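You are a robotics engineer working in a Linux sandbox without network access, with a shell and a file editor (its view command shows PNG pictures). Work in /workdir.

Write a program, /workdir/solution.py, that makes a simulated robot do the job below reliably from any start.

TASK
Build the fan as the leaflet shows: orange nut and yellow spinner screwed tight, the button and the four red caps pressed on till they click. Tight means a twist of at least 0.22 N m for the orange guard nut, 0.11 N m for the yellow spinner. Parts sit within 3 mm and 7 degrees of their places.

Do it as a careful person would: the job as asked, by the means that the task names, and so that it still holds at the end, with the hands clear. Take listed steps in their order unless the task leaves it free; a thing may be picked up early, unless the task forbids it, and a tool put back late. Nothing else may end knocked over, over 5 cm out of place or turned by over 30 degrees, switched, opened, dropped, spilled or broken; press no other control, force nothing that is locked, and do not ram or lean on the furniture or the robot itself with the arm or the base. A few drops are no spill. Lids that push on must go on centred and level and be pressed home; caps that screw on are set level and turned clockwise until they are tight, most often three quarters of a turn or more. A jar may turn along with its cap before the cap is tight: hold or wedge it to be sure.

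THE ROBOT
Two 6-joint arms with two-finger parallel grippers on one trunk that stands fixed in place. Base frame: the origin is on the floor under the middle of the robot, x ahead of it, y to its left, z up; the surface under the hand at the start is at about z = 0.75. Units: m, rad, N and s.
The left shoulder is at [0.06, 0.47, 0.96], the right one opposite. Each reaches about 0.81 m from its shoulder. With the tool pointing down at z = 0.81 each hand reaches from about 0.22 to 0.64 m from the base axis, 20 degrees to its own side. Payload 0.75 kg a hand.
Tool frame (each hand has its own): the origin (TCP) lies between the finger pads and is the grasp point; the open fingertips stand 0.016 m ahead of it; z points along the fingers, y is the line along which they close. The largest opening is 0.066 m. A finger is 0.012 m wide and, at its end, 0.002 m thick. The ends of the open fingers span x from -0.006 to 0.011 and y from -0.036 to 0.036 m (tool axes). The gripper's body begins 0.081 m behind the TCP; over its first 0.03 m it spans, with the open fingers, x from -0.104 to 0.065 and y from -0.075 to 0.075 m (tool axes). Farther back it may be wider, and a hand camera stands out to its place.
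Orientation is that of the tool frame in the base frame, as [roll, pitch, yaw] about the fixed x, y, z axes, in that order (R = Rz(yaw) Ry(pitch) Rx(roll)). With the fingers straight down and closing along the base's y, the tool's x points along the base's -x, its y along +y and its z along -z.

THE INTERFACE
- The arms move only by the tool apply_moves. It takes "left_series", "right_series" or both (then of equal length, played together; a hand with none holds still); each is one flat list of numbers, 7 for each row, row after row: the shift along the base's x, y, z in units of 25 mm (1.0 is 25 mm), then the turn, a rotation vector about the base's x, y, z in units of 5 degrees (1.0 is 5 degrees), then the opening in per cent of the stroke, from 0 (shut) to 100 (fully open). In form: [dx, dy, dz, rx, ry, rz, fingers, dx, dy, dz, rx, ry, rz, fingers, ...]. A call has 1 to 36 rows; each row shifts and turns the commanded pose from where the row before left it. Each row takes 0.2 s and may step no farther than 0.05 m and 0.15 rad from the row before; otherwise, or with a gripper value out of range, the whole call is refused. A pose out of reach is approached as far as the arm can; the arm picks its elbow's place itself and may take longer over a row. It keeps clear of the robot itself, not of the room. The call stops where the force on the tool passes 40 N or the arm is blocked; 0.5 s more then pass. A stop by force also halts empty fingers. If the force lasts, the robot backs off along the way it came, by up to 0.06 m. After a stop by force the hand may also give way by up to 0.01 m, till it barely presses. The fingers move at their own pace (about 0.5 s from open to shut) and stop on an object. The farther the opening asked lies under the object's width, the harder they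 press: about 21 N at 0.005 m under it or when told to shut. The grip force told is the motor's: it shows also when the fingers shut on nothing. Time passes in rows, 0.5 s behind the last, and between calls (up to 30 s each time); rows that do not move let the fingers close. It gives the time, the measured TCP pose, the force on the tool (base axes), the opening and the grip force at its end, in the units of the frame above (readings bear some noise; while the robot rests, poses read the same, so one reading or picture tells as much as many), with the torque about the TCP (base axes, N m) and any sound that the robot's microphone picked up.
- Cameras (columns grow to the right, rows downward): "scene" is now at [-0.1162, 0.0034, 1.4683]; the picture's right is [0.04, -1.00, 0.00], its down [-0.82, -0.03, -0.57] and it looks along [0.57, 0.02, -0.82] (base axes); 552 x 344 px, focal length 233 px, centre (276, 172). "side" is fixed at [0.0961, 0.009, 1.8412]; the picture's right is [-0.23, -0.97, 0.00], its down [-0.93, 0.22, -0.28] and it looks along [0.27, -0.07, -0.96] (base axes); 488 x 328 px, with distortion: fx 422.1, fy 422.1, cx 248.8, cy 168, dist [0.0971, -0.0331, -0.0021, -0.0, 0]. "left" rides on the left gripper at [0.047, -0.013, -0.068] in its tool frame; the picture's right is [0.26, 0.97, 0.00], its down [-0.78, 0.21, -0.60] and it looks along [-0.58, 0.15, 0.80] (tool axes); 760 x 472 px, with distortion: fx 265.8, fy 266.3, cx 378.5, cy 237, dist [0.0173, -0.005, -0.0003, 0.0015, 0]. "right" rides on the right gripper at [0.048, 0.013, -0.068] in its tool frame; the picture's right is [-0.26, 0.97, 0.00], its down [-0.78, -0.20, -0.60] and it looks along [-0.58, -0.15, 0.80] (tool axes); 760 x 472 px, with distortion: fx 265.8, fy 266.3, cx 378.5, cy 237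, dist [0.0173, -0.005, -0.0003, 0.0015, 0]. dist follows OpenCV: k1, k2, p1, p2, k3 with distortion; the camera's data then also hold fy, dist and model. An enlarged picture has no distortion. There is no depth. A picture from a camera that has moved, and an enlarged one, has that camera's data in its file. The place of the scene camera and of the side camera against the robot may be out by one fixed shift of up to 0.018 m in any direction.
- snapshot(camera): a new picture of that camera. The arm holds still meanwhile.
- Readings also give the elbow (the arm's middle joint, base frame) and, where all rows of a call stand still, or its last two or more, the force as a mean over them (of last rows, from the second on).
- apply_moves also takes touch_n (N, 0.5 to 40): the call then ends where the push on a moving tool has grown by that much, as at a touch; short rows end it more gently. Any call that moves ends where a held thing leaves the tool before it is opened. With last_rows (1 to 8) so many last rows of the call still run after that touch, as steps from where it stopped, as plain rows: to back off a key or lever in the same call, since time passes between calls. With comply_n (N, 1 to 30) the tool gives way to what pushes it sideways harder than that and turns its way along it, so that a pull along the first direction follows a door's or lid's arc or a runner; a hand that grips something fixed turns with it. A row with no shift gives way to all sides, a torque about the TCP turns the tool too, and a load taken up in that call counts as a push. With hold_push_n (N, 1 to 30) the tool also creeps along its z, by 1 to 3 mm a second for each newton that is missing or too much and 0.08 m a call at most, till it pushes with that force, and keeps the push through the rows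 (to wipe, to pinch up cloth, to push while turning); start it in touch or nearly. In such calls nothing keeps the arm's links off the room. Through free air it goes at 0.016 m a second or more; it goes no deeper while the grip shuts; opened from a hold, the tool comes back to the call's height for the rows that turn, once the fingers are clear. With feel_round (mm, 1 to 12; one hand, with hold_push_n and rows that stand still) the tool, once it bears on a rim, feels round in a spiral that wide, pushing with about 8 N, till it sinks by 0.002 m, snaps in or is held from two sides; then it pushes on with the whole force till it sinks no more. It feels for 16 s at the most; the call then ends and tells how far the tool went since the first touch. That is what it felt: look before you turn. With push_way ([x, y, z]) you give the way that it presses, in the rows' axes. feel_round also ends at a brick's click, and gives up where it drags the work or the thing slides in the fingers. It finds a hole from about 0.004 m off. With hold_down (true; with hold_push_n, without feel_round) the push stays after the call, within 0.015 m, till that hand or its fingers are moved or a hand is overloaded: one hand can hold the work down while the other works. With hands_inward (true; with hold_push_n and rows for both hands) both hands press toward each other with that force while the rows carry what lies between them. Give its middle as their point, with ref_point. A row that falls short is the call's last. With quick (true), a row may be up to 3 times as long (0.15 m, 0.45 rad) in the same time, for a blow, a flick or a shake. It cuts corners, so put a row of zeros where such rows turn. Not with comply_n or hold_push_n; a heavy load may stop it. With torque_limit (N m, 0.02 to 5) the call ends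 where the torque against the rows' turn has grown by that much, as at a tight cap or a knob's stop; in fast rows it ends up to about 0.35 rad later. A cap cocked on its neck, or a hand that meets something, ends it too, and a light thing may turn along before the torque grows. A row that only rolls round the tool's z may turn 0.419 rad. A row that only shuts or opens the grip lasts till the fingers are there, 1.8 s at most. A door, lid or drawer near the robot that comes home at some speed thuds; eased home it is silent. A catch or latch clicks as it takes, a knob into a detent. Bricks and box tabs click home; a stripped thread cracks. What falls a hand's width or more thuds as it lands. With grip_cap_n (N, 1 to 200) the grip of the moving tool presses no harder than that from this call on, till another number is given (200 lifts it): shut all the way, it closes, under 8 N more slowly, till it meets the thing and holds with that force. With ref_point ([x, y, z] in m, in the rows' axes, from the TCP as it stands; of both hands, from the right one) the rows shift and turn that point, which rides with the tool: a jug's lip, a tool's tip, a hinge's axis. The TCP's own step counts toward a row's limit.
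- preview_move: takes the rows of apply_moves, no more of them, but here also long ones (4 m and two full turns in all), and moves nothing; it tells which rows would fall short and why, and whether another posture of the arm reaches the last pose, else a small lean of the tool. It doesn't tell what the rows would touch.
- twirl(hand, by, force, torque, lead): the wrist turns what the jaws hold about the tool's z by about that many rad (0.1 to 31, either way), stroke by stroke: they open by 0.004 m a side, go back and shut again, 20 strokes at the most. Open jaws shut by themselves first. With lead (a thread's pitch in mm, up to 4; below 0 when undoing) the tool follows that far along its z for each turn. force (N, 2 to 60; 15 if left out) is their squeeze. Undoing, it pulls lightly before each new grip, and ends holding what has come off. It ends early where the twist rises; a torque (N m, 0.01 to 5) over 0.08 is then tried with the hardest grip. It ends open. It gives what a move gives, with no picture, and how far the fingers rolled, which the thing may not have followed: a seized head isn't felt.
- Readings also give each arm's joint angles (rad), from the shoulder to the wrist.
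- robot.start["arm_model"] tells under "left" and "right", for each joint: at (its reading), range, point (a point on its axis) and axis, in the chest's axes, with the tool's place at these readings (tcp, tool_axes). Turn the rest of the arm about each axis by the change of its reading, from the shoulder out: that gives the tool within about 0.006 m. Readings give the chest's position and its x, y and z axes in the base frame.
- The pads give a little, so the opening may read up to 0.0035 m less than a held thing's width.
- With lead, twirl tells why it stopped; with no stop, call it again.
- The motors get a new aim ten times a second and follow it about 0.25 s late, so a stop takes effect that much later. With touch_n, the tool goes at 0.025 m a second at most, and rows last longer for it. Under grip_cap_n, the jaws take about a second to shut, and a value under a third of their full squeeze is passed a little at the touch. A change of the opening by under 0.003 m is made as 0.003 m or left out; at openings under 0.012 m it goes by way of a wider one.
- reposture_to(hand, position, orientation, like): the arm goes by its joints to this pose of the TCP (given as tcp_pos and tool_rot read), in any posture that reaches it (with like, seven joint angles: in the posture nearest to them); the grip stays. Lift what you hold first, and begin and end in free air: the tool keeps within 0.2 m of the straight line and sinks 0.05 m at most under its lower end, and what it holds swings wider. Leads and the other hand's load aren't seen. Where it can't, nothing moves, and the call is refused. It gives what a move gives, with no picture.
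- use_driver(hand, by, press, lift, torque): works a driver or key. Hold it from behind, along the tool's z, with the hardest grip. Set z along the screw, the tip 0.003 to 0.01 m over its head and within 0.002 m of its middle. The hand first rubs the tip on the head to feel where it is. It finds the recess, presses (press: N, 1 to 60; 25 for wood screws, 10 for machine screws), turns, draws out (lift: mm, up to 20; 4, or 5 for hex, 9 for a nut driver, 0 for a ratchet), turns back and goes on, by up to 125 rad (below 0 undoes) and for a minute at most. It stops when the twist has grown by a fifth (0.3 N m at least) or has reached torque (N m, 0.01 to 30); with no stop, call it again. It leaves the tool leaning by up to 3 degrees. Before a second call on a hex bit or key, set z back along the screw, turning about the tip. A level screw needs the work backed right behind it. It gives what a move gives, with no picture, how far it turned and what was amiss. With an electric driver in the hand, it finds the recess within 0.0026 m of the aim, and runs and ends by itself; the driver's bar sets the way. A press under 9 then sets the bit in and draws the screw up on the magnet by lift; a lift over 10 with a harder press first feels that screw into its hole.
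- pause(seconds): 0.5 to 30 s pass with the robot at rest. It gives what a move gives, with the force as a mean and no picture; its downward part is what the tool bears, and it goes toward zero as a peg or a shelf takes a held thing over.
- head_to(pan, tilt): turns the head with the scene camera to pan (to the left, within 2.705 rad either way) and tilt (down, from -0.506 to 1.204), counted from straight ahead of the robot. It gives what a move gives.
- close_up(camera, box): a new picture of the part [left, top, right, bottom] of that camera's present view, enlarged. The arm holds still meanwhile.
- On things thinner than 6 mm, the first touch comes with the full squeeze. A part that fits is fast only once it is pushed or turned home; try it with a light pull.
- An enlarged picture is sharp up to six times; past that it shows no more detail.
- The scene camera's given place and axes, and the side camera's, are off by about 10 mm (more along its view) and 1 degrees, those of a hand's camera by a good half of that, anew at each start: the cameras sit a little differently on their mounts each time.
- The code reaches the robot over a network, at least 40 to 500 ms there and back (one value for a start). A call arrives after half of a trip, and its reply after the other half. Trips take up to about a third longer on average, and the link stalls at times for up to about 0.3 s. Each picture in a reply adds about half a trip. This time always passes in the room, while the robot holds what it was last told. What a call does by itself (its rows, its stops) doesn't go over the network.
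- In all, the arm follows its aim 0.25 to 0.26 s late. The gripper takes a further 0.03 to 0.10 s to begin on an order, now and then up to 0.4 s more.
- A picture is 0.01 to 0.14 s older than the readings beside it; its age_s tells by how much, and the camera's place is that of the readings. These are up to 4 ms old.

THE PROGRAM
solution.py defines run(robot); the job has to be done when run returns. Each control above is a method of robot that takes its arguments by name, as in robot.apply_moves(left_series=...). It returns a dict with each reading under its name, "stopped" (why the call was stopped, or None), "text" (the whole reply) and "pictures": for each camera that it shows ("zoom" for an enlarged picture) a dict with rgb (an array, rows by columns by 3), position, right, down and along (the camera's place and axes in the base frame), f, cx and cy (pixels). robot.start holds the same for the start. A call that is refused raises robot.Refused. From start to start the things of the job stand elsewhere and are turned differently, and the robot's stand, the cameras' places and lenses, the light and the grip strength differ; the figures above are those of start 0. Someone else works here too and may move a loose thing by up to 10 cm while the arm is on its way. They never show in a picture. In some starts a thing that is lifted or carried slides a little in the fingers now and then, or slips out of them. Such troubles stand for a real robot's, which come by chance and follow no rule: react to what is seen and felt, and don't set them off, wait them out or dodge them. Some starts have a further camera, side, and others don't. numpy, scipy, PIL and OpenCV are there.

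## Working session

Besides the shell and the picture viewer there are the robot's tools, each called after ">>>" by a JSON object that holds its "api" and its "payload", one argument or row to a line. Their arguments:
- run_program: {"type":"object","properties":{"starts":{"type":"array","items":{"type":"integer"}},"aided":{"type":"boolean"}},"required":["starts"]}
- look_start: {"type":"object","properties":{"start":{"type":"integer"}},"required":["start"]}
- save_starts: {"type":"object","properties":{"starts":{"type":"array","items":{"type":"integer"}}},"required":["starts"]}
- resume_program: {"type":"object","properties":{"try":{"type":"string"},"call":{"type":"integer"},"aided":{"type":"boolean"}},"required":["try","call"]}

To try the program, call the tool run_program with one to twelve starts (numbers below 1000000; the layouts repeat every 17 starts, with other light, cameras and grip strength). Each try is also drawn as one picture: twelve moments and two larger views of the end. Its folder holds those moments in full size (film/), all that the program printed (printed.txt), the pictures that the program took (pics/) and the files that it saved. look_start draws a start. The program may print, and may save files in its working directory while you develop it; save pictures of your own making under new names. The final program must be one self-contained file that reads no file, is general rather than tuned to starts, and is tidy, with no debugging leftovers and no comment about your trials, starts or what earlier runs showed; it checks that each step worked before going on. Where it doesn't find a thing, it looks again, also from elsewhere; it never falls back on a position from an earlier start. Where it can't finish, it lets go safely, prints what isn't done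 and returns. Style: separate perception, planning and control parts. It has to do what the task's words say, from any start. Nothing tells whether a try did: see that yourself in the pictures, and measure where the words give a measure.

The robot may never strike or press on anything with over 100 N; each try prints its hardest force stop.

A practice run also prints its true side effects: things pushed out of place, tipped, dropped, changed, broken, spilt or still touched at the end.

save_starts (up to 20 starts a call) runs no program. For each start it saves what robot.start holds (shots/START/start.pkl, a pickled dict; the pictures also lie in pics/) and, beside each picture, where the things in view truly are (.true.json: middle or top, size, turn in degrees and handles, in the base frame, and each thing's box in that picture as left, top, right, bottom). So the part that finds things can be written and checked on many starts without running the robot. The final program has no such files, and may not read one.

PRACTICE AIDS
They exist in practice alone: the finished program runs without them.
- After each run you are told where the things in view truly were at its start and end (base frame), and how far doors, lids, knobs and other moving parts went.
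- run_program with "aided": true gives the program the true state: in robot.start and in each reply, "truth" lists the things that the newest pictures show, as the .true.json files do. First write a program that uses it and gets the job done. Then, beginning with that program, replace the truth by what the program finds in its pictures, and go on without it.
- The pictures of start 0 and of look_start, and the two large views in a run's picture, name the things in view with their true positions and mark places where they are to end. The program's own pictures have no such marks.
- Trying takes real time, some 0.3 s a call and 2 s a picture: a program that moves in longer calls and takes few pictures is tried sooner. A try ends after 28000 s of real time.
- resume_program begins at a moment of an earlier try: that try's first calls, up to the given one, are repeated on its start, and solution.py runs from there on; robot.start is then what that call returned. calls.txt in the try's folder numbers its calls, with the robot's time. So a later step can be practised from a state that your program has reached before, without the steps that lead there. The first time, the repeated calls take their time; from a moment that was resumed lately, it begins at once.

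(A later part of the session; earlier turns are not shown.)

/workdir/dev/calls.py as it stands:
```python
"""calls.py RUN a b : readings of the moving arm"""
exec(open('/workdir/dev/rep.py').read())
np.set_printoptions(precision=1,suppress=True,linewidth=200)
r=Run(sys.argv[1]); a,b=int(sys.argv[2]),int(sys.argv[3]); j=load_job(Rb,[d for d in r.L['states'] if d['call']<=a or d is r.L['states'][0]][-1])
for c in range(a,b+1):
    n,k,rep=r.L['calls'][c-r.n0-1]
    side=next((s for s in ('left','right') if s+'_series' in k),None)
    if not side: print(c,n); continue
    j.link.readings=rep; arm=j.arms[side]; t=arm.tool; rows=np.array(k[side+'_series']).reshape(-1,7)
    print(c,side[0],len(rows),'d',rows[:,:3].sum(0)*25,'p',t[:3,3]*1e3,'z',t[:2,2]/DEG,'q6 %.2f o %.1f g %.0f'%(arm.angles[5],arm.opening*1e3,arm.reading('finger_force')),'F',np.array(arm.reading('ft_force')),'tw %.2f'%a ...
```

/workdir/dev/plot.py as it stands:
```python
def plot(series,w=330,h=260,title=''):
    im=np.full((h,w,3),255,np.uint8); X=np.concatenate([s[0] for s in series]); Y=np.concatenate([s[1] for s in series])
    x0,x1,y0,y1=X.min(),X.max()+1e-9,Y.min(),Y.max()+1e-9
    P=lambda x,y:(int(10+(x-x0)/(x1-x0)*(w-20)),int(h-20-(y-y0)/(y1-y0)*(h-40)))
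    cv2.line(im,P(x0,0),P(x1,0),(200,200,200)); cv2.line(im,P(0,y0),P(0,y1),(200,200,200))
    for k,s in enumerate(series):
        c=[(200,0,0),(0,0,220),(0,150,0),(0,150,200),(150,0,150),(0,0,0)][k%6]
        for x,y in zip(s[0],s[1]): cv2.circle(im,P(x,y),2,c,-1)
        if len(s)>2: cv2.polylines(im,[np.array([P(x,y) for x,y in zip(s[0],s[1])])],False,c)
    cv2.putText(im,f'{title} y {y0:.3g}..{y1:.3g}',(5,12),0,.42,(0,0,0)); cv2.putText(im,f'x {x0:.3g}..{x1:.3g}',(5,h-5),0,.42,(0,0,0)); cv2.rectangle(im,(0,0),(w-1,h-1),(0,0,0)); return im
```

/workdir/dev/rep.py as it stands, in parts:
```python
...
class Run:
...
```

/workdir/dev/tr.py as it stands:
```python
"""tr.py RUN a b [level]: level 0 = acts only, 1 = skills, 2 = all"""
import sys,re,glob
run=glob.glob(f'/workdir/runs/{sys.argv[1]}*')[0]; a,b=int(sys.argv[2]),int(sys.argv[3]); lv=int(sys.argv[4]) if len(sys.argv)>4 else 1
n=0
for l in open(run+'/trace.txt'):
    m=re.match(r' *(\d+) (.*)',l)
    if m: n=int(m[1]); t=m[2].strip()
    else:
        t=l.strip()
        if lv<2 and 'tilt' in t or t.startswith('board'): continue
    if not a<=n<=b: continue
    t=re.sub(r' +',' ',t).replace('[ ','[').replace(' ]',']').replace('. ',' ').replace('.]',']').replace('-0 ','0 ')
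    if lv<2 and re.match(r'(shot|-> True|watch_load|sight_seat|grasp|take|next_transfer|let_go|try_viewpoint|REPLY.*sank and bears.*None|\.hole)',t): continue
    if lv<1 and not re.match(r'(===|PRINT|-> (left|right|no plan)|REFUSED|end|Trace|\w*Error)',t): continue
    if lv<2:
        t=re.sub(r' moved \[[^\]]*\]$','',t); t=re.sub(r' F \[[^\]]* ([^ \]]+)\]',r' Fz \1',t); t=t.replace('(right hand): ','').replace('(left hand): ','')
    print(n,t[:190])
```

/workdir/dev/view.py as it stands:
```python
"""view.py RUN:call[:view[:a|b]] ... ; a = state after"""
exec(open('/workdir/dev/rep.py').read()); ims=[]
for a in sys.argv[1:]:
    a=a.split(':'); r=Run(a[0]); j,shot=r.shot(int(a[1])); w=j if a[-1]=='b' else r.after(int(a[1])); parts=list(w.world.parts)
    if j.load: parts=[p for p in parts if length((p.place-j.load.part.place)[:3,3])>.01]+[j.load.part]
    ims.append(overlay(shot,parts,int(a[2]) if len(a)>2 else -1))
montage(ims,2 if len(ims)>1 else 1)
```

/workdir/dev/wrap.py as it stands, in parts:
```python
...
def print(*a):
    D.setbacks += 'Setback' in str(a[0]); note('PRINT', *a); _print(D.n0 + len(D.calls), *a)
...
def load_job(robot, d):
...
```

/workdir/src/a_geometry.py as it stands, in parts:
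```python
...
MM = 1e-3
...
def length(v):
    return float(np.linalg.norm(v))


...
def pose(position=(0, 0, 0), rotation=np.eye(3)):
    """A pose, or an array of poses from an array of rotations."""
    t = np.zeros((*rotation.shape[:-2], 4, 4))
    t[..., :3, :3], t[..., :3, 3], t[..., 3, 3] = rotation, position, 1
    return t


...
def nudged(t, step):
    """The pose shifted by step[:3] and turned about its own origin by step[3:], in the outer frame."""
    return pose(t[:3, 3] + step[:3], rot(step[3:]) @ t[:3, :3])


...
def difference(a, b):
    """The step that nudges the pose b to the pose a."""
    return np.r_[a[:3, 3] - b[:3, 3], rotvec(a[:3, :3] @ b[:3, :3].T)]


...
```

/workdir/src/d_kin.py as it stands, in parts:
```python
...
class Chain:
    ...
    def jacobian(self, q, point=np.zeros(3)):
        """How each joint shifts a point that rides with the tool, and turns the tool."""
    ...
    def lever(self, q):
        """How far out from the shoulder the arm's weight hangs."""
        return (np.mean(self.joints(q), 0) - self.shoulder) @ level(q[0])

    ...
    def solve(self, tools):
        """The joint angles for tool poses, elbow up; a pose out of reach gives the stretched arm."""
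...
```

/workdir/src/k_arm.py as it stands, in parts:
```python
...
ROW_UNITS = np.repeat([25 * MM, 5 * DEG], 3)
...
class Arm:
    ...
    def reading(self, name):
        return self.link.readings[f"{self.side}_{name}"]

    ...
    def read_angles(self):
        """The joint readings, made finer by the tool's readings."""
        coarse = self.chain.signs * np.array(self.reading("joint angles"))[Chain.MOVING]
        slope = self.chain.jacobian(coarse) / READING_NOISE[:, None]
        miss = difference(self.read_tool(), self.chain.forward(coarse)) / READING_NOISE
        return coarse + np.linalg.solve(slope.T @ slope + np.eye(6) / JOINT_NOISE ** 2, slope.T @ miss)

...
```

```bash
cd /workdir; python dev/calls.py 058_start6 530 563 | cut -c1-210
```

```text
530 snapshot
531 close_up
532 r 1 d [-0.5 -0.  -4. ] p [ 269.4 -128.6  934.9] z [ 1.8 -0.7] q6 0.33 o 15.0 g 27 F [0.6 0.6 3.3] tw 0.06   
533 r 1 d [-0.3  0.1 -3.4] p [ 269.2 -128.8  931.6] z [ 1.8 -0.6] q6 0.33 o 15.0 g 27 F [0.8 0.8 3.4] tw 0.08   
534 r 1 d [-0.2  0.2 -1.4] p [ 268.6 -130.5  927.7] z [ 1.4 -1.5] q6 0.33 o 15.0 g 27 F [-3.  -4.2  1.7] tw 0.03   
535 r 2 d [0. 0. 0.] p [ 272.3 -125.5  924.9] z [ 2.  -0.1] q6 0.33 o 15.0 g 27 F [ 0.5  7.5 12.8] tw -0.13 {'hold_push_n': 10, 'feel_round': 4.0}  
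536 r 2 d [ 0.1  0.8 21.3] p [ 273.5 -135.8  927.6] z [ 0.9 -2.2] q6 0.32 o 15.0 g 27 F [-1.2  0.6 -4.7] tw -0.10   
537 r 3 d [-5.2  8.3 43.5] p [ 271.2 -128.4  968.8] z [1.8 0.1] q6 0.33 o 15.0 g 27 F [ 1.1  0.7 -5.2] tw 0.13   
538 r 2 d [ -2.   -2.3 -20.6] p [ 270.4 -128.6  960.5] z [ 1.9 -1.7] q6 0.33 o 15.0 g 27 F [-0.5 -3.1  0.5] tw 0.09   
539 reposture_to
540 r 2 d [  5.7  -8.7 -17.5] p [ 271.  -123.9  955.4] z [2.  0.2] q6 0.33 o 15.0 g 27 F [1.5 3.8 2.6] tw -0.07   
541 r 1 d [-1.2 -2.8 -4. ] p [ 269.9 -124.8  954.1] z [1.7 0. ] q6 0.33 o 15.0 g 27 F [0.2 1.1 2.8] tw -0.10   
542 r 1 d [-0.6 -2.2 -4. ] p [ 269.6 -128.7  950.2] z [ 1.7 -0.7] q6 0.33 o 15.0 g 26 F [0.8 1.3 2.4] tw -0.01   
543 r 1 d [-0.4  0.1 -4. ] p [ 269.1 -129.3  946.4] z [ 1.7 -0.7] q6 0.33 o 15.0 g 27 F [-0.1  0.9  3.1] tw 0.04   
544 r 1 d [-0.1  0.4 -4. ] p [ 269.1 -129.1  942.2] z [ 1.8 -0.8] q6 0.33 o 15.0 g 27 F [1.1 0.9 4.5] tw 0.05   
545 r 1 d [-0.1  0.3 -1.8] p [ 269.4 -129.   940.2] z [ 1.8 -0.8] q6 0.33 o 15.0 g 27 F [0.4 0.6 3.4] tw 0.06   
546 r 1 d [-0.3  0.2 -1.2] p [ 269.6 -128.6  939.2] z [ 1.8 -0.7] q6 0.33 o 15.0 g 27 F [0.5 0.3 3.9] tw 0.07   
547 snapshot
548 close_up
549 r 1 d [-0.6 -0.6 -4. ] p [ 269.3 -130.9  927.3] z [ 2.5 -0.3] q6 0.34 o 15.0 g 27 F [5.  7.6 0.6] tw 0.11   
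550 r 2 d [0. 0. 0.] p [ 270.7 -136.2  923.6] z [4.1 1.7] q6 0.36 o 15.0 g 28 F [ 2.7  5.9 10.3] tw 0.02 {'hold_push_n': 10, 'feel_round': 4.0}  
551 r 12 d [0. 0. 0.] p [ 269.9 -140.5  912.1] z [3.8 1.1] q6 0.36 o 15.0 g 27 F [-2.5 -3.7 13.2] tw 0.12 {'hold_push_n': 12}  
552 r 12 d [0. 0. 0.] p [ 270.  -140.3  912. ] z [3.9 1.2] q6 0.36 o 14.8 g 27 F [-2.8 -3.7 19.9] tw 0.11 {'hold_push_n': 16}  
553 r 1 d [0. 0. 0.] p [ 270.  -140.2  911.9] z [3.9 1.2] q6 0.36 o 14.8 g 27 F [-2.9 -3.6 18.7] tw 0.12   
554 r 2 d [0. 0. 0.] p [ 273.  -142.4  912.3] z [4.2 1.2] q6 0.36 o 23.1 g 0 F [-2.1 -4.5 21.1] tw 0.17  thud, thud 
555 r 3 d [-2.9  1.4 25.8] p [ 266.3 -144.7  915.7] z [ 2.9 -0.5] q6 0.36 o 23.8 g 0 F [ 1.   0.5 -5.8] tw 0.12   
556 r 3 d [-3.1 -2.6 35.2] p [ 262.8 -146.4  951. ] z [ 2.9 -0.4] q6 0.37 o 23.8 g 0 F [ 0.4 -0.2 -5.5] tw -0.02   
557 snapshot
558 close_up
559 r 8 d [  4.1 -25.3  14.3] p [ 264.  -168.6  975.5] z [ -2.9 -14.5] q6 -0.27 o 66.0 g 0 F [-4.8 -7.5 -2.3] tw -0.09   
560 reposture_to
561 snapshot
562 close_up
563 r 21 d [  17.3 -349.7   51.2] p [ 281.  -498.1 1043.4] z [0.7 0.5] q6 -0.14 o 66.0 g 0 F [ 5.8 -0.3  3.3] tw 0.09   
```

```bash
cd /workdir; python dev/tr.py 058_start6 515 562 1 | cut -c1-230; cat > dev/txt.py <<'E'
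exec(open('/workdir/dev/rep.py').read())
r=Run(sys.argv[1])
for c in map(int,sys.argv[2:]):
    n,k,rep=r.L['calls'][c-r.n0-1]
    print(c,n,{a:(np.round(b,2).tolist() if 'series' in a and len(b)<15 else b) for a,b in k.items() if 'series' not in a or len(b)<15}); print('   '+'\n   '.join(l for l in rep['text'].split('\n') if not l.startswith(('chest','head','truth')) and len(l)<600)[:1500])
E
python dev/txt.py 058_start6 546 549 550 | grep -v left_
```

```text
515 creep left -0.3 miss [0.2 0.6 0.3] turn [-0.1 0.1 0.3] Fz 3
516 shut 15.0
520  0.91/244 cap [418.1 -308.7 803.4] tilt 1.9 yaw -0.7 err [-6.7 -3.9 -0.6] tilt 2
520 -> held [0.9 0.3 20.7] [-0.3 -1.5 -57.3] o 15.0
520 bring_home cap
523  0.97/207 cap [272.2 -128.5 940.1] tilt 0.6 yaw 4.4 err [-2.9 -1.5 0.1] tilt 1
523 -> held [0.8 0.3 21] [-0.5 -1.6 -57.3] o 15.0
523 ->
523  0.66/128 group [350.3 -70.9 851.3] tilt 0.6 yaw 170.6
524 insert cap [0 0 0]
529 creep left 0.1 miss [0.3 0 -0.1] turn [0.4 0.3 0] Fz 3.2
531  0.92/211 cap [270 -128.8 917.8] tilt 0.9 yaw 10.4 err [-3.2 -1.9 0.8] tilt 1
531 -> held [0.9 0.4 20.7] [0 -1.6 -57.3] o 15.0
531 ->
531  0.61/66 group [350 -72.2 852.3] tilt 0.4 yaw 170.1
534 creep left -1.5 miss [0.5 2.3 1.5] turn [0.3 -0.1 -0] Fz 1.7
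535 push 10 0.4 {'feel_round': 4.0} moved [3.7 5.1 -2.8 1.4 -0.7 -0.3] Fz 12.8 ['[0.0024, 0.0033, -0.0009]']
535 -> 0.0065
539 insert cap [0 0 0]
546 creep left 0.0 miss [-0.7 0 -0] turn [-0.4 0.3 -0] Fz 3.9
548  0.97/224 cap [269.3 -130.1 919.2] tilt 4.4 yaw 10.7 err [-3.3 -1.6 1.2] tilt 5
548 -> held [2 0.2 20.2] [-5.2 -0.9 -57.1] o 15.0
548 ->
548  0.62/69 group [349.3 -72.5 852.9] tilt 0.5 yaw 170.6
549 creep left -2.3 miss [-0.1 2.2 2.3] turn [2.9 -2.5 -0] Fz 0.6
550 push 10 0.4 {'feel_round': 4.0} moved [1.4 -5.3 -3.8 2 -1.6 -1] Fz 10.3 ['[0.0013, -0.0057, -0.0019]']
550 -> 0.0048
551 push 12 2.4 {} moved [-0.8 -4.3 -11.5 -0.6 0.2 -0.1] Fz 13.2 []
552 push 16 2.4 {} moved [0.1 0.2 -0.1 0.1 0 -0.1] Fz 19.9 []
554 REPLY None thud, thud
556 === act 17 cpu 118 wall 1072
556 height_on_seat cap
558  0.69/83 group [348.5 -72.8 852.4] tilt 0.6 yaw 170.7
558  0.00/0 cap [268.1 -130.2 892.1] tilt 0.6 yaw -145.5 err [-33.9 98.9 135.1] tilt 0
562  0.69/221 group [349.3 -72.2 851.9] tilt 0.3 yaw 170.7
562  0.00/0 cap [269 -129.8 891.6] tilt 0.3 yaw -145.5 err [-32.9 99.2 134.6] tilt 0
562 PRINT Setback: the cap is not on its seat.
562 recover
562 === act 18 cpu 118 wall 1077
562 survey
546 apply_moves {'right_series': [-0.01, 0.01, -0.05, -0.0, 0.0, -0.0, 0.0]}
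   time_s: 1007.1
   right_tcp_pos: [0.2709, -0.1181, 0.9408]
   right_tool_rot: [-3.093, 0.066, -2.433]
   right_ft_force: [0.5, 0.3, 3.9]
   right_torque: [-0.08, 0.09, 0.06]
   right_opening: 0.015
   right_finger_force: 26.7
   right_joint angles: [1.065, 0.202, 0.0, 1.716, -0.075, 1.18, 0.384]
   right_elbow: [0.1182, -0.366, 1.2419]
   right joints allow a turn about the tool's z of: [2.618, -3.316]
549 apply_moves {'right_series': [-0.03, -0.02, -0.16, 0.33, -0.31, -0.0, 0.0]}
   time_s: 1009.6
   right_tcp_pos: [0.2705, -0.1203, 0.929]
   right_tool_rot: [-3.093, 0.082, -2.433]
   right_ft_force: [5.0, 7.6, 0.6]
   right_torque: [-0.08, 0.08, 0.1]
   right_opening: 0.015
   right_finger_force: 27.2
   right_joint angles: [1.065, 0.202, 0.0, 1.758, -0.082, 1.124, 0.391]
   right_elbow: [0.1182, -0.366, 1.2419]
   right joints allow a turn about the tool's z of: [2.618, -3.316]
550 apply_moves {'right_series': [0.0, 0.0, 0.0, 0.0, 0.0, 0.0, 0.0, 0.0, 0.0, 0.0, 0.0, 0.0, 0.0, 0.0], 'hold_push_n': 10, 'push_way': [-0.0, -0.0, -1.0], 'feel_round': 4.0}
   time_s: 1027.5
   right_tcp_pos: [0.2718, -0.1255, 0.9257]
   right_tool_rot: [-3.105, 0.124, -2.45]
   right_ft_force: [2.7, 5.9, 10.3]
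   right_mean force: [0.99, 1.71, 10.5]
   right_torque: [-0.06, 0.18, 0.02]
   right_opening: 0.015
   right_finger_force: 27.6
   right_joint angles: [1.059, 0.171, 0.0, 1.819, -0.091, 1.052, 0.408]
   right_elbow: [0.1139, -0.3738, 1.246]
   right joints allow a turn about the tool's z of: [2.618, -3.491]
   the right tool went since the first touch: [0.0013, -0.0057, -0.0019]
```

```bash
cd /workdir; head -c 1500 dev/aims4.py; cat > dev/aims5.py <<'E'
exec(open('/workdir/dev/rep.py').read())
np.set_printoptions(precision=2,suppress=True,linewidth=200)
for name in sys.argv[1:]:
    r=Run(name); j=load_job(Rb,r.L['states'][0]); aim={}; data={'left':[], 'right':[]}
    for i,(n,k,rep) in enumerate(r.L['calls']):
        if n=='reposture_to':
            side=k['hand']; aim[side]=pose(k['position'],Rotation.from_euler('xyz',k['orientation']).as_matrix())
        elif n=='apply_moves':
            side=next(s for s in ('left','right') if s+'_series' in k)
            if 'hold_push_n' in k or rep['stopped'] or 'out of reach' in rep['text']: aim.pop(side,None)
            if side in aim:
                for row in np.array(k[side+'_series']).reshape(-1,7): aim[side]=nudged(aim[side],row[:6]*ROW_UNITS)
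        else: continue
        if side not in aim: continue
        j.link.readings=rep; a=j.arms[side]; q=a.read_angles()
        w=np.r_[a.reading('ft_force'),a.reading('torque')]; tau=a.chain.jacobian(q).T@w
        data[side].append(np.r_[a.chain.solve(aim[side])-q,tau,a.chain.lever(q),np.sin(q[1]+q[2]),np.sin(q[4])*np.cos(q[3]),np.sin(q[3])*np.sin(q[4]),i])
    for side,d in data.items():
        d=np.array(d); 
        if len(d)<30: continue
        print(name,side,len(d))
        for m in range(6):
            A=np.c_[d[:,6+m],np.ones(len(d)),d[:,12:14]] if m in (1,2) else np.c_[d[:,6+m],np.ones(len(d))]
            y=d[:,m]*1e3; keep=np.ones(len(d),bool)
            for _ in range(3):
                c=np.linalg.lstsq(A[keep],y[keep],rcond=None)[0]; e=y-A@c; keep=np.abs(e)<4*np.median(np.abs(e))*1.5
            print('  j',m,'coef',c,'raw sd %.1f resid %.2f kept %.2f'%(y.std(),e[keep].std(),keep.mean()))
E
python dev/aims5.py 058_start6 058_start4 058_start7
```

```text
exec(open('/workdir/dev/aims.py').read().split("if __name__")[0]); exec(open('/workdir/dev/plot.py').read())
ims=[]
for run in sys.argv[1:]:
    ch,o=aims(run)
    for h in ('left','right'):
        c=ch[h]; R=o[h]
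        for j in (1,2):
            S=[[],[]]
            for a,b in zip(R,R[1:]):
                dq=b['q'][j]-a['q'][j]; rows=b['rows']
                if len(rows)==0: continue
                d=rows[-1][j]-(rows[-2][j] if len(rows)>1 else a['aim'][j])
                if abs(d)>.004 and abs(dq)>.003 and (len(rows)>1 or d*dq>0):
                    e,w=c.joints(b['q']); tcp=c.forward(b['q'])[:3,3]; out=level(b['q'][0])
                    x=((e+w)/2-c.shoulder)@out if j==1 else (w-e)@out
                    S[int(d>0)].append((x,(b['aim']-b['q'])[j]*1e3))
            ims.append(plot([tuple(np.array(s).T) for s in S if s],370,280,f'{run[-6:]} {h} j{j}'))
montage(ims,4)
058_start6 left 87
  j 0 coef [-6.83 -0.08] raw sd 5.0 resid 4.54 kept 1.00
  j 1 coef [ -1.37  -3.03 -14.94  -8.43] raw sd 10.9 resid 10.58 kept 1.00
  j 2 coef [ -3.37  15.96  11.52 -30.82] raw sd 10.4 resid 5.74 kept 1.00
  j 3 coef [-1.17  2.04] raw sd 3.1 resid 3.10 kept 1.00
  j 4 coef [0.72 0.32] raw sd 6.1 resid 5.96 kept 1.00
  j 5 coef [-46.02  -2.27] raw sd 6.5 resid 4.63 kept 1.00
058_start6 right 408
  j 0 coef [-6.11  0.12] raw sd 3.9 resid 3.34 kept 1.00
  j 1 coef [ -5.89  -4.49 -22.55  -5.14] raw sd 11.8 resid 6.65 kept 0.96
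  j 2 coef [ -2.85   4.4    0.87 -13.32] raw sd 7.3 resid 4.67 kept 1.00
  j 3 coef [-2.96  0.6 ] raw sd 3.0 resid 2.80 kept 1.00
  j 4 coef [ 0.78 -1.  ] raw sd 4.0 resid 3.85 kept 1.00
  j 5 coef [-60.29   2.69] raw sd 8.2 resid 4.66 kept 1.00
058_start4 left 237
  j 0 coef [-5.73 -0.47] raw sd 4.2 resid 3.72 kept 1.00
  j 1 coef [ -5.25  -3.37  -2.77 -11.23] raw sd 13.0 resid 8.80 kept 1.00
  j 2 coef [ -2.23   9.82 -12.57 -15.83] raw sd 8.1 resid 6.35 kept 1.00
  j 3 coef [-7.18  0.72] raw sd 3.2 resid 2.91 kept 1.00
  j 4 coef [ 0.74 -3.43] raw sd 5.0 resid 4.91 kept 1.00
  j 5 coef [-46.32  -1.09] raw sd 7.1 resid 4.52 kept 1.00
058_start4 right 78
  j 0 coef [-2.84  1.12] raw sd 3.9 resid 3.74 kept 1.00
  j 1 coef [ -0.86   0.41   0.97 -17.03] raw sd 10.7 resid 9.93 kept 1.00
  j 2 coef [-2.52 -2.75 -4.63 -5.11] raw sd 9.9 resid 6.97 kept 1.00
  j 3 coef [7.34 0.22] raw sd 5.2 resid 4.57 kept 0.99
  j 4 coef [ 0.11 -1.06] raw sd 5.6 resid 5.56 kept 1.00
  j 5 coef [-66.88   0.99] raw sd 7.0 resid 4.82 kept 1.00
058_start7 left 141
  j 0 coef [-7.19  0.72] raw sd 6.0 resid 4.97 kept 1.00
  j 1 coef [ -2.27   5.41 -13.61 -17.39] raw sd 11.4 resid 9.80 kept 1.00
  j 2 coef [-3.18 -9.8  19.62 -1.89] raw sd 11.1 resid 5.95 kept 1.00
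  j 3 coef [-7.46 -0.07] raw sd 5.1 resid 4.82 kept 1.00
  j 4 coef [-0.9  -4.82] raw sd 6.1 resid 5.82 kept 1.00
  j 5 coef [-51.75  -3.  ] raw sd 5.7 resid 4.32 kept 1.00
058_start7 right 266
  j 0 coef [-5.02  1.15] raw sd 4.3 resid 3.90 kept 1.00
  j 1 coef [ -3.12  12.64 -26.19 -24.32] raw sd 11.8 resid 10.26 kept 1.00
  j 2 coef [-3.31 -7.38 14.74 -2.55] raw sd 10.1 resid 8.09 kept 1.00
  j 3 coef [-3.28  0.91] raw sd 3.3 resid 2.69 kept 0.98
  j 4 coef [ 0.21 -1.51] raw sd 5.0 resid 4.92 kept 1.00
  j 5 coef [-65.95   1.93] raw sd 8.6 resid 4.68 kept 1.00
```

```bash
cd /workdir; cat > dev/nudges.py <<'E'
exec(open('/workdir/dev/rep.py').read())
np.set_printoptions(precision=1,suppress=True,linewidth=200)
rows=[]
for name in sys.argv[1:]:
    r=Run(name); j=load_job(Rb,r.L['states'][0]); C=r.L['calls']; last=None
    for i,(n,k,rep) in enumerate(C):
        if 'left_tcp_pos' not in rep: continue
        if n=='apply_moves' and len(k)==1:
            side=next(s for s in ('left','right') if s+'_series' in k); R=np.array(k[side+'_series']).reshape(-1,7)
            st=R[:,:6].sum(0)*ROW_UNITS
            if len(R)==1 and length(st[:3])>.8*MM and length(st[:3])<8*MM:
                a=j.arms[side]; j.link.readings=last; t0=a.tool; q0=a.angles; j.link.readings=rep; t1=a.tool; q1=a.angles
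                d=difference(t1,t0); ask=a.chain.solve(nudged(t0,st))-q0
                rows.append((name[-6:],i+1,st*[1e3,1e3,1e3,57.3,57.3,57.3],d*[1e3,1e3,1e3,57.3,57.3,57.3],ask*1e3,(q1-q0)*1e3,np.array(a.reading('ft_force'))))
        last=rep
T=np.array([length(x[2][3:5]) for x in rows]); E=np.array([length((x[3]-x[2])[:2]) for x in rows]); Z=np.array([(x[3]-x[2])[2] for x in rows])
for lo,hi in ((0,.01),(.01,.4),(.4,.7),(.7,1.2),(1.2,9)):
    m=(T>=lo)&(T<hi); print(lo,hi,m.sum(),'lat',np.percentile(E[m],[50,80,95,99]),'z',np.percentile(Z[m],[1,5,50,95]))
pickle.dump(rows,open('/workdir/tmp/nudges.pkl','wb'))
for x in rows:
    if x[0]=='start6' and 524<x[1]<550: print(*x)
E
python dev/nudges.py 058_start0 058_start1 058_start3 058_start4 058_start5 058_start6 058_start7 058_start8; for s in 0 1 3 4 5 6 7 8; do python dev/tr.py 058_start$s 0 900 1 | grep -B1 "push.*feel_round" | grep -v "^--" | cut -c1-150; done
```

```text
0 0.01 906 lat [0.6 1.1 1.8 2.6] z [-6.9 -3.2 -0.1  1.6]
0.01 0.4 129 lat [1.  1.6 2.4 4.5] z [-4.7 -3.3  0.   3. ]
0.4 0.7 34 lat [1.2 1.8 2.9 4.2] z [-5.8 -5.  -0.1  3.3]
0.7 1.2 10 lat [2.1 2.7 3.5 3.6] z [-8.9 -8.  -4.9  2.8]
1.2 9 2 lat [2.6 3.1 3.4 3.4] z [-7.9 -7.9 -7.5 -7.1]
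start6 526 [-0.2  0.5 -4.   0.   0.  -0.1] [-0.6  0.2 -3.4 -0.3 -0.2 -0.2] [  1.1   5.2   6.8  -0.2 -11.9   3. ] [ 3.9  5.   5.  -5.2 -7.1  8.9] [1.4 0.9 3. ]
start6 527 [ 0.2  0.4 -4.   0.   0.3  0. ] [ 0.1  0.8 -3.9  0.   0.1 -0. ] [-1.8  7.1  4.1  4.  -8.9 -2.8] [ -0.2   6.9   3.9   1.8 -10.   -0. ] [-0.2  1.5  2.6]
start6 528 [ 0.  -0.1 -2.6  0.   0.   0. ] [-0.2 -0.2 -2.7  0.   0.   0. ] [-0.2  2.7  5.3 -0.1 -8.   0.1] [ 0.2  2.1  6.5  0.1 -8.5  0.1] [0.5 1.  2.7]
start6 529 [ 0.2  0.  -1.2  0.   0.   0. ] [ 0.   0.1 -1.6 -0.1  0.1 -0. ] [-0.3  1.8  1.8 -0.  -3.5 -0.2] [-0.   3.4  0.6  0.2 -1.9  0. ] [0.  0.7 3.2]
start6 532 [-0.5 -0.  -4.  -0.3  0.  -0.1] [-0.3 -0.2 -3.6 -0.  -0.   0.1] [ 2.1  6.3  5.3 -2.6 -7.6  4.9] [  0.7   3.    8.7  -0.6 -11.9  -0. ] [0.6 0.6 3.3]
start6 533 [-0.3  0.1 -3.4 -0.3  0.  -0.1] [-0.1 -0.2 -3.3  0.  -0.   0. ] [ 1.9  6.3  3.1 -2.6 -5.4  5.2] [ -0.    2.9   7.6  -0.  -10.9   0.1] [0.8 0.8 3.4]
start6 534 [-0.2  0.2 -1.4 -0.3  0.  -0.1] [-0.7 -1.7 -3.8 -0.9  0.4 -0.3] [ 1.9  4.6 -1.4 -2.6  1.1  5.1] [ 0.1  9.4  0.3 -1.8  7.   5.1] [-3.  -4.2  1.7]
start6 541 [-1.2 -2.8 -4.  -0.7  0.3  0.1] [-1.1 -0.9 -1.3 -0.2  0.3  0.1] [ 0.3  2.6 10.3 -2.6 -0.1 -0.6] [ 0.1  0.4  3.9  2.2  1.3 -1.8] [0.2 1.1 2.8]
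start6 542 [-0.6 -2.2 -4.  -0.6  0.   0. ] [-0.2 -3.9 -3.9 -0.7 -0.   0.1] [ 1.1  2.8 10.1 -5.6 -3.9  2.9] [-1.1 -0.2 13.9 -7.  -2.9  0.1] [0.8 1.3 2.4]
start6 543 [-0.4  0.1 -4.   0.   0.   0. ] [-0.5 -0.6 -3.8 -0.   0.   0.1] [  1.    3.8   8.8  -0.2 -12.5   1.5] [  0.4   1.7  11.   -0.2 -12.5  -0.1] [-0.1  0.9  3.1]
start6 544 [-0.1  0.4 -4.   0.   0.   0. ] [-0.   0.2 -4.3 -0.1 -0.   0.1] [  0.8   5.3   6.6  -0.2 -11.9   1.3] [  0.9   5.5   7.3  -1.4 -12.2   0.1] [1.1 0.9 4.5]
start6 545 [-0.1  0.3 -1.8  0.   0.   0. ] [ 0.3  0.1 -2.   0.  -0.  -0. ] [ 0.6  2.6  2.5 -0.1 -5.1  0.8] [-0.4  2.5  3.4 -0.3 -6.7  0. ] [0.4 0.6 3.4]
start6 546 [-0.3  0.2 -1.2  0.   0.   0. ] [ 0.2  0.4 -0.9  0.  -0.  -0.1] [ 1.   1.5  2.1 -0.1 -3.6  1.1] [ 0.2  2.4 -0.  -0.  -2.4  1.7] [0.5 0.3 3.9]
start6 549 [-0.6 -0.6 -4.   1.7 -1.6  0. ] [ -0.3  -2.3 -11.9   0.5  -0.7  -0.1] [  5.1 -21.4  45.3 -10.7 -62.5  11.4] [  0.4  -0.1  42.9  -6.9 -55.6   7. ] [5.  7.6 0.6]
106 REPLY 2 it sank and bears again, or is held from two sides; snap
106 push 14 0.4 {'feel_round': 4.0} moved [-0.1 0.7 -11.5 -0.7 0 -0.2] Fz 1.2 ['[-0.001, -0.0008, -0.0101]']
309 creep left 0.2 miss [-1 1.1 -0.2] turn [0.2 -0.2 0.1] Fz 3.9
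310 push 4.0 0.4 {'feel_round': 4.0} moved [-1.6 0.8 -11.3 0.2 -0.2 0.1] Fz 1.8 ['[-0.0011, 0.0002, -0.0073]']
458 creep left -0.2 miss [0.6 2.1 0.2] turn [0.1 0.1 0.3] Fz -2.2
459 push 4.0 0.4 {'feel_round': 4.0} moved [-0.3 2.2 -7.3 0.6 -0.4 0.1] Fz 2.2 ['[-0.0017, -0.0001, -0.005]']
279 REPLY 2 it sank and bears again, or is held from two sides; snap
279 push 14 0.4 {'feel_round': 4.0} moved [0.7 -1.4 -8.4 -0.4 -0.2 0.1] Fz -0.1 ['[-0.0005, 0.0005, -0.001]']
384 creep left 0.3 miss [0.2 -0.1 -0.3] turn [-0.4 0 -0.1] Fz 3.3
385 push 4.0 0.4 {'feel_round': 4.0} moved [0.3 0.2 -12.3 -1.5 0.3 -1.8] Fz 5.7 ['[-0.0001, 0.0003, -0.0008]']
536 creep left 8.6 miss [-0.4 1.7 -8.6] turn [-0.2 0.5 -0.1] Fz -3
537 push 4.0 0.4 {'feel_round': 4.0} moved [-1.3 -2.6 -15.7 2 -0.4 -2.4] Fz 7 ['[-0.0022, -0.0052, -0.005]']
666 creep left 0.1 miss [1.5 -1.2 -0.1] turn [-0.4 -0.2 -0.1] Fz 2.3
667 push 4.0 0.4 {'feel_round': 4.0} moved [2.1 0.5 -15.4 2.4 -1.5 0.7] Fz 9.6 ['[0.0012, 0.0005, -0.0004]']
710 REPLY 2 it sank and bears again, or is held from two sides; snap
710 push 10 0.4 {'feel_round': 4.0} moved [-0.2 0.4 -11.6 -0.4 -0.8 -0.2] Fz 5.2 ['[-0.0005, 0.0004, -0.0008]']
748 REPLY 2 it sank and bears again, or is held from two sides; snap
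748 push 10 0.4 {'feel_round': 4.0} moved [1.8 1.1 -9.7 -0.5 -0.5 0.4] Fz -1.4 ['[0.0008, 0.0014, -0.0075]']
93 REPLY 2 it sank and bears again, or is held from two sides; snap
93 push 14 0.4 {'feel_round': 4.0} moved [0 -2.7 -9 -0.3 -0.3 -0.3] Fz 2 ['[-0.0005, 0.0003, -0.0011]']
280 creep left -0.5 miss [-0.9 0.2 0.5] turn [0.2 0 0] Fz 2.7
281 push 4.0 0.4 {'feel_round': 4.0} moved [-0.1 -0.8 -9.7 0.1 -0.1 0] Fz 0.5 ['[-0.0003, -0.0007, -0.0067]']
443 creep left 0.7 miss [-0.1 0.4 -0.7] turn [-0.1 0.2 -0.1] Fz -1
444 push 4.0 0.4 {'feel_round': 4.0} moved [1.3 2.4 -9.2 0.5 -1.2 -2.1] Fz 10.5 ['[0.0009, 0.0012, -0.0003]']
550 creep left 0.7 miss [-0.7 0.1 -0.7] turn [-0.2 0.6 -0.1] Fz 1.2
551 push 4.0 0.4 {'feel_round': 4.0} moved [1.2 -6 -15.9 0.3 -0.3 -0.3] Fz 0.8 ['[0.001, -0.0061, -0.0008]']
226 REPLY 2 it sank and bears again, or is held from two sides; snap
226 push 14 0.4 {'feel_round': 4.0} moved [0.7 1.7 -9.3 0.8 0.1 -0.2] Fz 0.2 ['[0.0001, 0.0006, -0.002]']
303 creep left -2.7 miss [0.4 0.5 2.7] turn [0.4 -0.2 0.1] Fz 2.7
304 push 4.0 0.4 {'feel_round': 4.0} moved [0.4 1 -9.4 0.2 -0.7 -3] Fz 7.6 ['[0.0002, 0.0008, -0.0014]']
455 creep left -0.2 miss [0.2 -1.3 0.2] turn [-0.2 -0.3 -0.2] Fz 0.8
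456 push 4.0 0.4 {'feel_round': 4.0} moved [-0.8 -2.1 -7.9 -0.7 0.1 -0.8] Fz 12.1 ['[-0.001, -0.0006, -0.0013]']
95 REPLY 2 it sank and bears again, or is held from two sides; snap
95 push 14 0.4 {'feel_round': 4.0} moved [1.9 1.7 -15.6 1.5 -1 0.1] Fz 1.1 ['[-0.0003, -0.0004, -0.0118]']
329 creep left -0.8 miss [-0.8 0.2 0.8] turn [0.4 -0.2 0.3] Fz 3.1
330 push 4.0 0.4 {'feel_round': 4.0} moved [0.9 1.2 -10.8 0 0.1 -0.1] Fz 8.3 ['[0.0016, 0.0013, -0.001]']
92 REPLY 2 it sank and bears again, or is held from two sides; snap
92 push 14 0.4 {'feel_round': 4.0} moved [-1.3 -0.3 -10.3 -0.2 0 -0.1] Fz 2.7 ['[-0.0014, -0.0008, -0.0075]']
224 creep left 0.3 miss [0.4 1.2 -0.3] turn [-0.3 -0.2 0.1] Fz 2.9
225 push 4.0 0.4 {'feel_round': 4.0} moved [-1.1 -5.5 -10.9 1.2 -0.6 0.5] Fz 4.8 ['[-0.0008, -0.0058, 0.0006]']
374 creep left -1.0 miss [0.5 0.4 1] turn [-0.3 0.1 0.1] Fz -2.2
375 push 4.0 0.4 {'feel_round': 4.0} moved [0 2.3 -6.1 0.1 0.2 -0.1] Fz 7.6 ['[-0.0016, 0.0, -0.005]']
498 creep left 0.1 miss [-0.1 -0.3 -0.1] turn [-0.5 0.3 0.2] Fz 1.4
499 push 4.0 0.4 {'feel_round': 4.0} moved [-1.6 -0.7 -15 1.6 -1.2 -1.5] Fz 4.7 ['[-0.0019, -0.0011, -0.0134]']
534 creep left -1.5 miss [0.5 2.3 1.5] turn [0.3 -0.1 -0] Fz 1.7
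535 push 10 0.4 {'feel_round': 4.0} moved [3.7 5.1 -2.8 1.4 -0.7 -0.3] Fz 12.8 ['[0.0024, 0.0033, -0.0009]']
549 creep left -2.3 miss [-0.1 2.2 2.3] turn [2.9 -2.5 -0] Fz 0.6
550 push 10 0.4 {'feel_round': 4.0} moved [1.4 -5.3 -3.8 2 -1.6 -1] Fz 10.3 ['[0.0013, -0.0057, -0.0019]']
627 creep left -0.3 miss [0.1 -0.2 0.3] turn [-0.1 0.2 0] Fz 4.3
628 push 10 0.4 {'feel_round': 4.0} moved [-1.8 1.7 -10.2 0.7 -0.3 0.1] Fz 1.4 ['[-0.0019, 0.0016, -0.0077]']
666 creep left 0.3 miss [-0.5 0 -0.3] turn [-0.2 0.3 -0.1] Fz 3.2
667 push 10 0.4 {'feel_round': 4.0} moved [3.4 2.6 -8.9 0.6 -0.3 -0.2] Fz 0.3 ['[0.0034, 0.0026, -0.0075]']
249 REPLY 2 it sank and bears again, or is held from two sides; snap
249 push 14 0.4 {'feel_round': 4.0} moved [0.8 0.7 -10.4 0.3 -0.4 -0.1] Fz 1.8 ['[-0.0003, -0.0001, -0.001]']
401 creep left -0.0 miss [1.5 -1.4 0] turn [-0.1 -0.2 0.4] Fz -0.4
402 push 4.0 0.4 {'feel_round': 4.0} moved [1.2 -1.9 -11.5 -0.9 -0.3 0.5] Fz 1.6 ['[-0.0003, 0.0005, -0.0056]']
550 creep left -1.1 miss [0.7 -0.3 1.1] turn [-0.3 -0.4 -0.2] Fz 2.4
551 push 4.0 0.4 {'feel_round': 4.0} moved [2.4 3.1 -11.5 0 -0.6 -2.7] Fz 9 ['[0.0016, 0.0027, -0.0029]']
95 REPLY 2 it sank and bears again, or is held from two sides; snap
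95 push 14 0.4 {'feel_round': 4.0} moved [-2.3 -1 -10 1.6 -1.8 0.3] Fz 0.7 ['[-0.0044, -0.0027, -0.0093]']
326 creep left -0.6 miss [0.4 -0.4 0.6] turn [0 0.1 -0] Fz 3.7
327 push 4.0 0.4 {'feel_round': 4.0} moved [-1.1 -0.3 -10.9 0.2 -0.8 -2.2] Fz 6.1 ['[-0.0014, -0.0001, -0.0002]']
474 creep left -1.7 miss [-1 2.5 1.7] turn [0.4 -0.5 -0] Fz 1.9
475 push 4.0 0.4 {'feel_round': 4.0} moved [-1.9 2 -5.4 1 -1.3 0.2] Fz -0.3 ['[-0.0024, 0.0014, -0.0055]']
```

```bash
cd /workdir; python dev/tr.py 058_start6 622 680 1 | cut -c1-200 | grep -v "^... ->$"; python dev/calls.py 058_start6 666 674 | cut -c1-210; python dev/view.py 058_start6:532 058_start6:663 058_start6:675 058_start6:679
```

```text
623  0.73/183 cap [268.7 -126.4 918] tilt 0.7 yaw -144.3 err [-3.4 -0.5 1] tilt 1
623  0.72/181 cap [267.7 -126.3 918] tilt 3.3 yaw -148.1 err [-3.7 -0.5 1] tilt 1
623 -> held [0.1 0.5 22.6] [15.6 -1.3 -55.1] o 15.0
623  0.55/173 group [348.8 -70.4 851.3] tilt 0.3 yaw 169.5
627 creep left -0.3 miss [0.1 -0.2 0.3] turn [-0.1 0.2 0] Fz 4.3
628 push 10 0.4 {'feel_round': 4.0} moved [-1.8 1.7 -10.2 0.7 -0.3 0.1] Fz 1.4 ['[-0.0019, 0.0016, -0.0077]']
628 -> 0.0004
629 REPLY None snap
629 push 12 2.4 {} moved [0.5 1.3 -0.2 0.7 -0.6 0.2] Fz 15.6 []
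633 === act 19 cpu 121 wall 1161
633 height_on_seat cap
635  0.54/272 group [350.1 -69.7 851] tilt 0.2 yaw 169.4
635  0.94/278 cap [265.2 -122.8 898.5] tilt 1.8 yaw -140.8 err [-4.1 -0.7 1.5] tilt 1
635 -> 0.0018
635 === act 20 cpu 122 wall 1163
635 -> right cap [305.6 -477.8 750.4] tilt 0.1 yaw 0.0 err [-9.3 -1.8 0.4] tilt 0 tilt -15 cost 0.3 step 7
639 .s 1.00/232 cap [305.5 -479.7 750.4] tilt 0.9 yaw -0.0 err [-9.5 -3.6 0.4] tilt 0
645 creep left -0.1 miss [0.3 0.5 -0] turn [0.2 -0.1 0] Fz 2.7
646 shut 14.7
650  0.90/234 cap [307.4 -480.3 794.9] tilt 0.7 yaw 0.2 err [-9.7 -3.3 -0.1] tilt 0
650 -> held [0.3 0.2 23.6] [15.3 -0.5 -55.2] o 14.7
650 bring_home cap
653  0.85/203 cap [403.5 -152.5 937.9] tilt 1.2 yaw -51.0 err [-5.4 -3.3 -0.1] tilt 0
653  0.85/203 cap [403.4 -152.6 937.8] tilt 1.5 yaw -51.4 err [-5.5 -3.4 -0.3] tilt 0
653 -> held [0.3 0 23.4] [15.7 0.6 -55.1] o 14.7
653  0.69/311 group [348.8 -71.7 851.4] tilt 0.2 yaw 170.3
654 insert cap [0 0 0]
660 creep left 0.4 miss [-0.2 0.6 -0.4] turn [-0.4 0.3 0.3] Fz 3.3
662  0.86/207 cap [406.1 -153.1 918] tilt 0.6 yaw -49.5 err [-5 -3.2 0] tilt 2
662 -> held [0.1 -0.1 23.6] [15.7 0.6 -55.1] o 14.7
662  0.63/271 group [349.1 -71.5 851.5] tilt 0.0 yaw 170.4
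666 creep left 0.3 miss [-0.5 0 -0.3] turn [-0.2 0.3 -0.1] Fz 3.2
667 push 10 0.4 {'feel_round': 4.0} moved [3.4 2.6 -8.9 0.6 -0.3 -0.2] Fz 0.3 ['[0.0034, 0.0026, -0.0075]']
667 -> 0.0022
668 push 12 2.4 {} moved [4.4 0.8 -2.1 1.1 -1.1 -0.5] Fz 13.2 []
669 push 16 2.4 {} moved [1.5 0.3 -0.7 0.4 -0.4 -0.2] Fz 18.1 []
671 REPLY None thud
673 === act 21 cpu 123 wall 1222
673 height_on_seat cap
675  0.58/270 group [349.6 -74.9 851.6] tilt 0.5 yaw 174.1
675  0.00/0 cap [412 -152.1 896.5] tilt 0.5 yaw -51.6 err [31 20.8 140.5] tilt 90
679  0.54/150 group [351 -75.5 851.2] tilt 0.1 yaw 174.3
679  0.00/0 cap [413.7 -152.1 896.7] tilt 0.1 yaw -51.4 err [32.7 20.9 140.7] tilt 90
679 PRINT Setback: the cap is not on its seat.
679 recover
679 === act 22 cpu 124 wall 1228
679 survey
666 r 1 d [-0.5  0.5 -1.2] p [ 410.9 -157.4  931.2] z [-9.5 12.5] q6 1.39 o 14.7 g 27 F [1.2 0.4 3.2] tw -0.01   
667 r 2 d [0. 0. 0.] p [ 414.3 -154.7  922.4] z [-9.2 13.1] q6 1.39 o 14.7 g 26 F [-0.3  0.2  0.3] tw -0.04 {'hold_push_n': 10, 'feel_round': 4.0}  ): it sank and bears again, or i
668 r 12 d [0. 0. 0.] p [ 418.7 -153.9  920.3] z [-8.  14.2] q6 1.38 o 14.7 g 27 F [ 1.8 -0.2 13.2] tw -0.11 {'hold_push_n': 12}  
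669 r 12 d [0. 0. 0.] p [ 420.2 -153.6  919.6] z [-7.6 14.6] q6 1.37 o 14.7 g 27 F [ 1.  -1.3 18.1] tw -0.11 {'hold_push_n': 16}  
670 r 1 d [0. 0. 0.] p [ 420.3 -153.4  919.6] z [-7.6 14.6] q6 1.37 o 14.7 g 27 F [ 1.2 -1.  18. ] tw -0.13   
671 r 2 d [0. 0. 0.] p [ 420.9 -153.7  914.5] z [-7.5 14.4] q6 1.37 o 23.3 g 0 F [ 3.2  1.3 11.3] tw -0.03  thud 
672 r 3 d [ 4.8 -7.1 27. ] p [ 416.6 -160.2  915.9] z [-9.1 13. ] q6 1.37 o 23.3 g 0 F [ 1.7  2.2 -6.1] tw 0.08   
673 r 3 d [  3.1 -10.2  33.6] p [ 419.3 -171.1  950.7] z [-9.5 12.9] q6 1.38 o 23.7 g 0 F [ 0.   1.6 -4.9] tw 0.08   
674 snapshot
```

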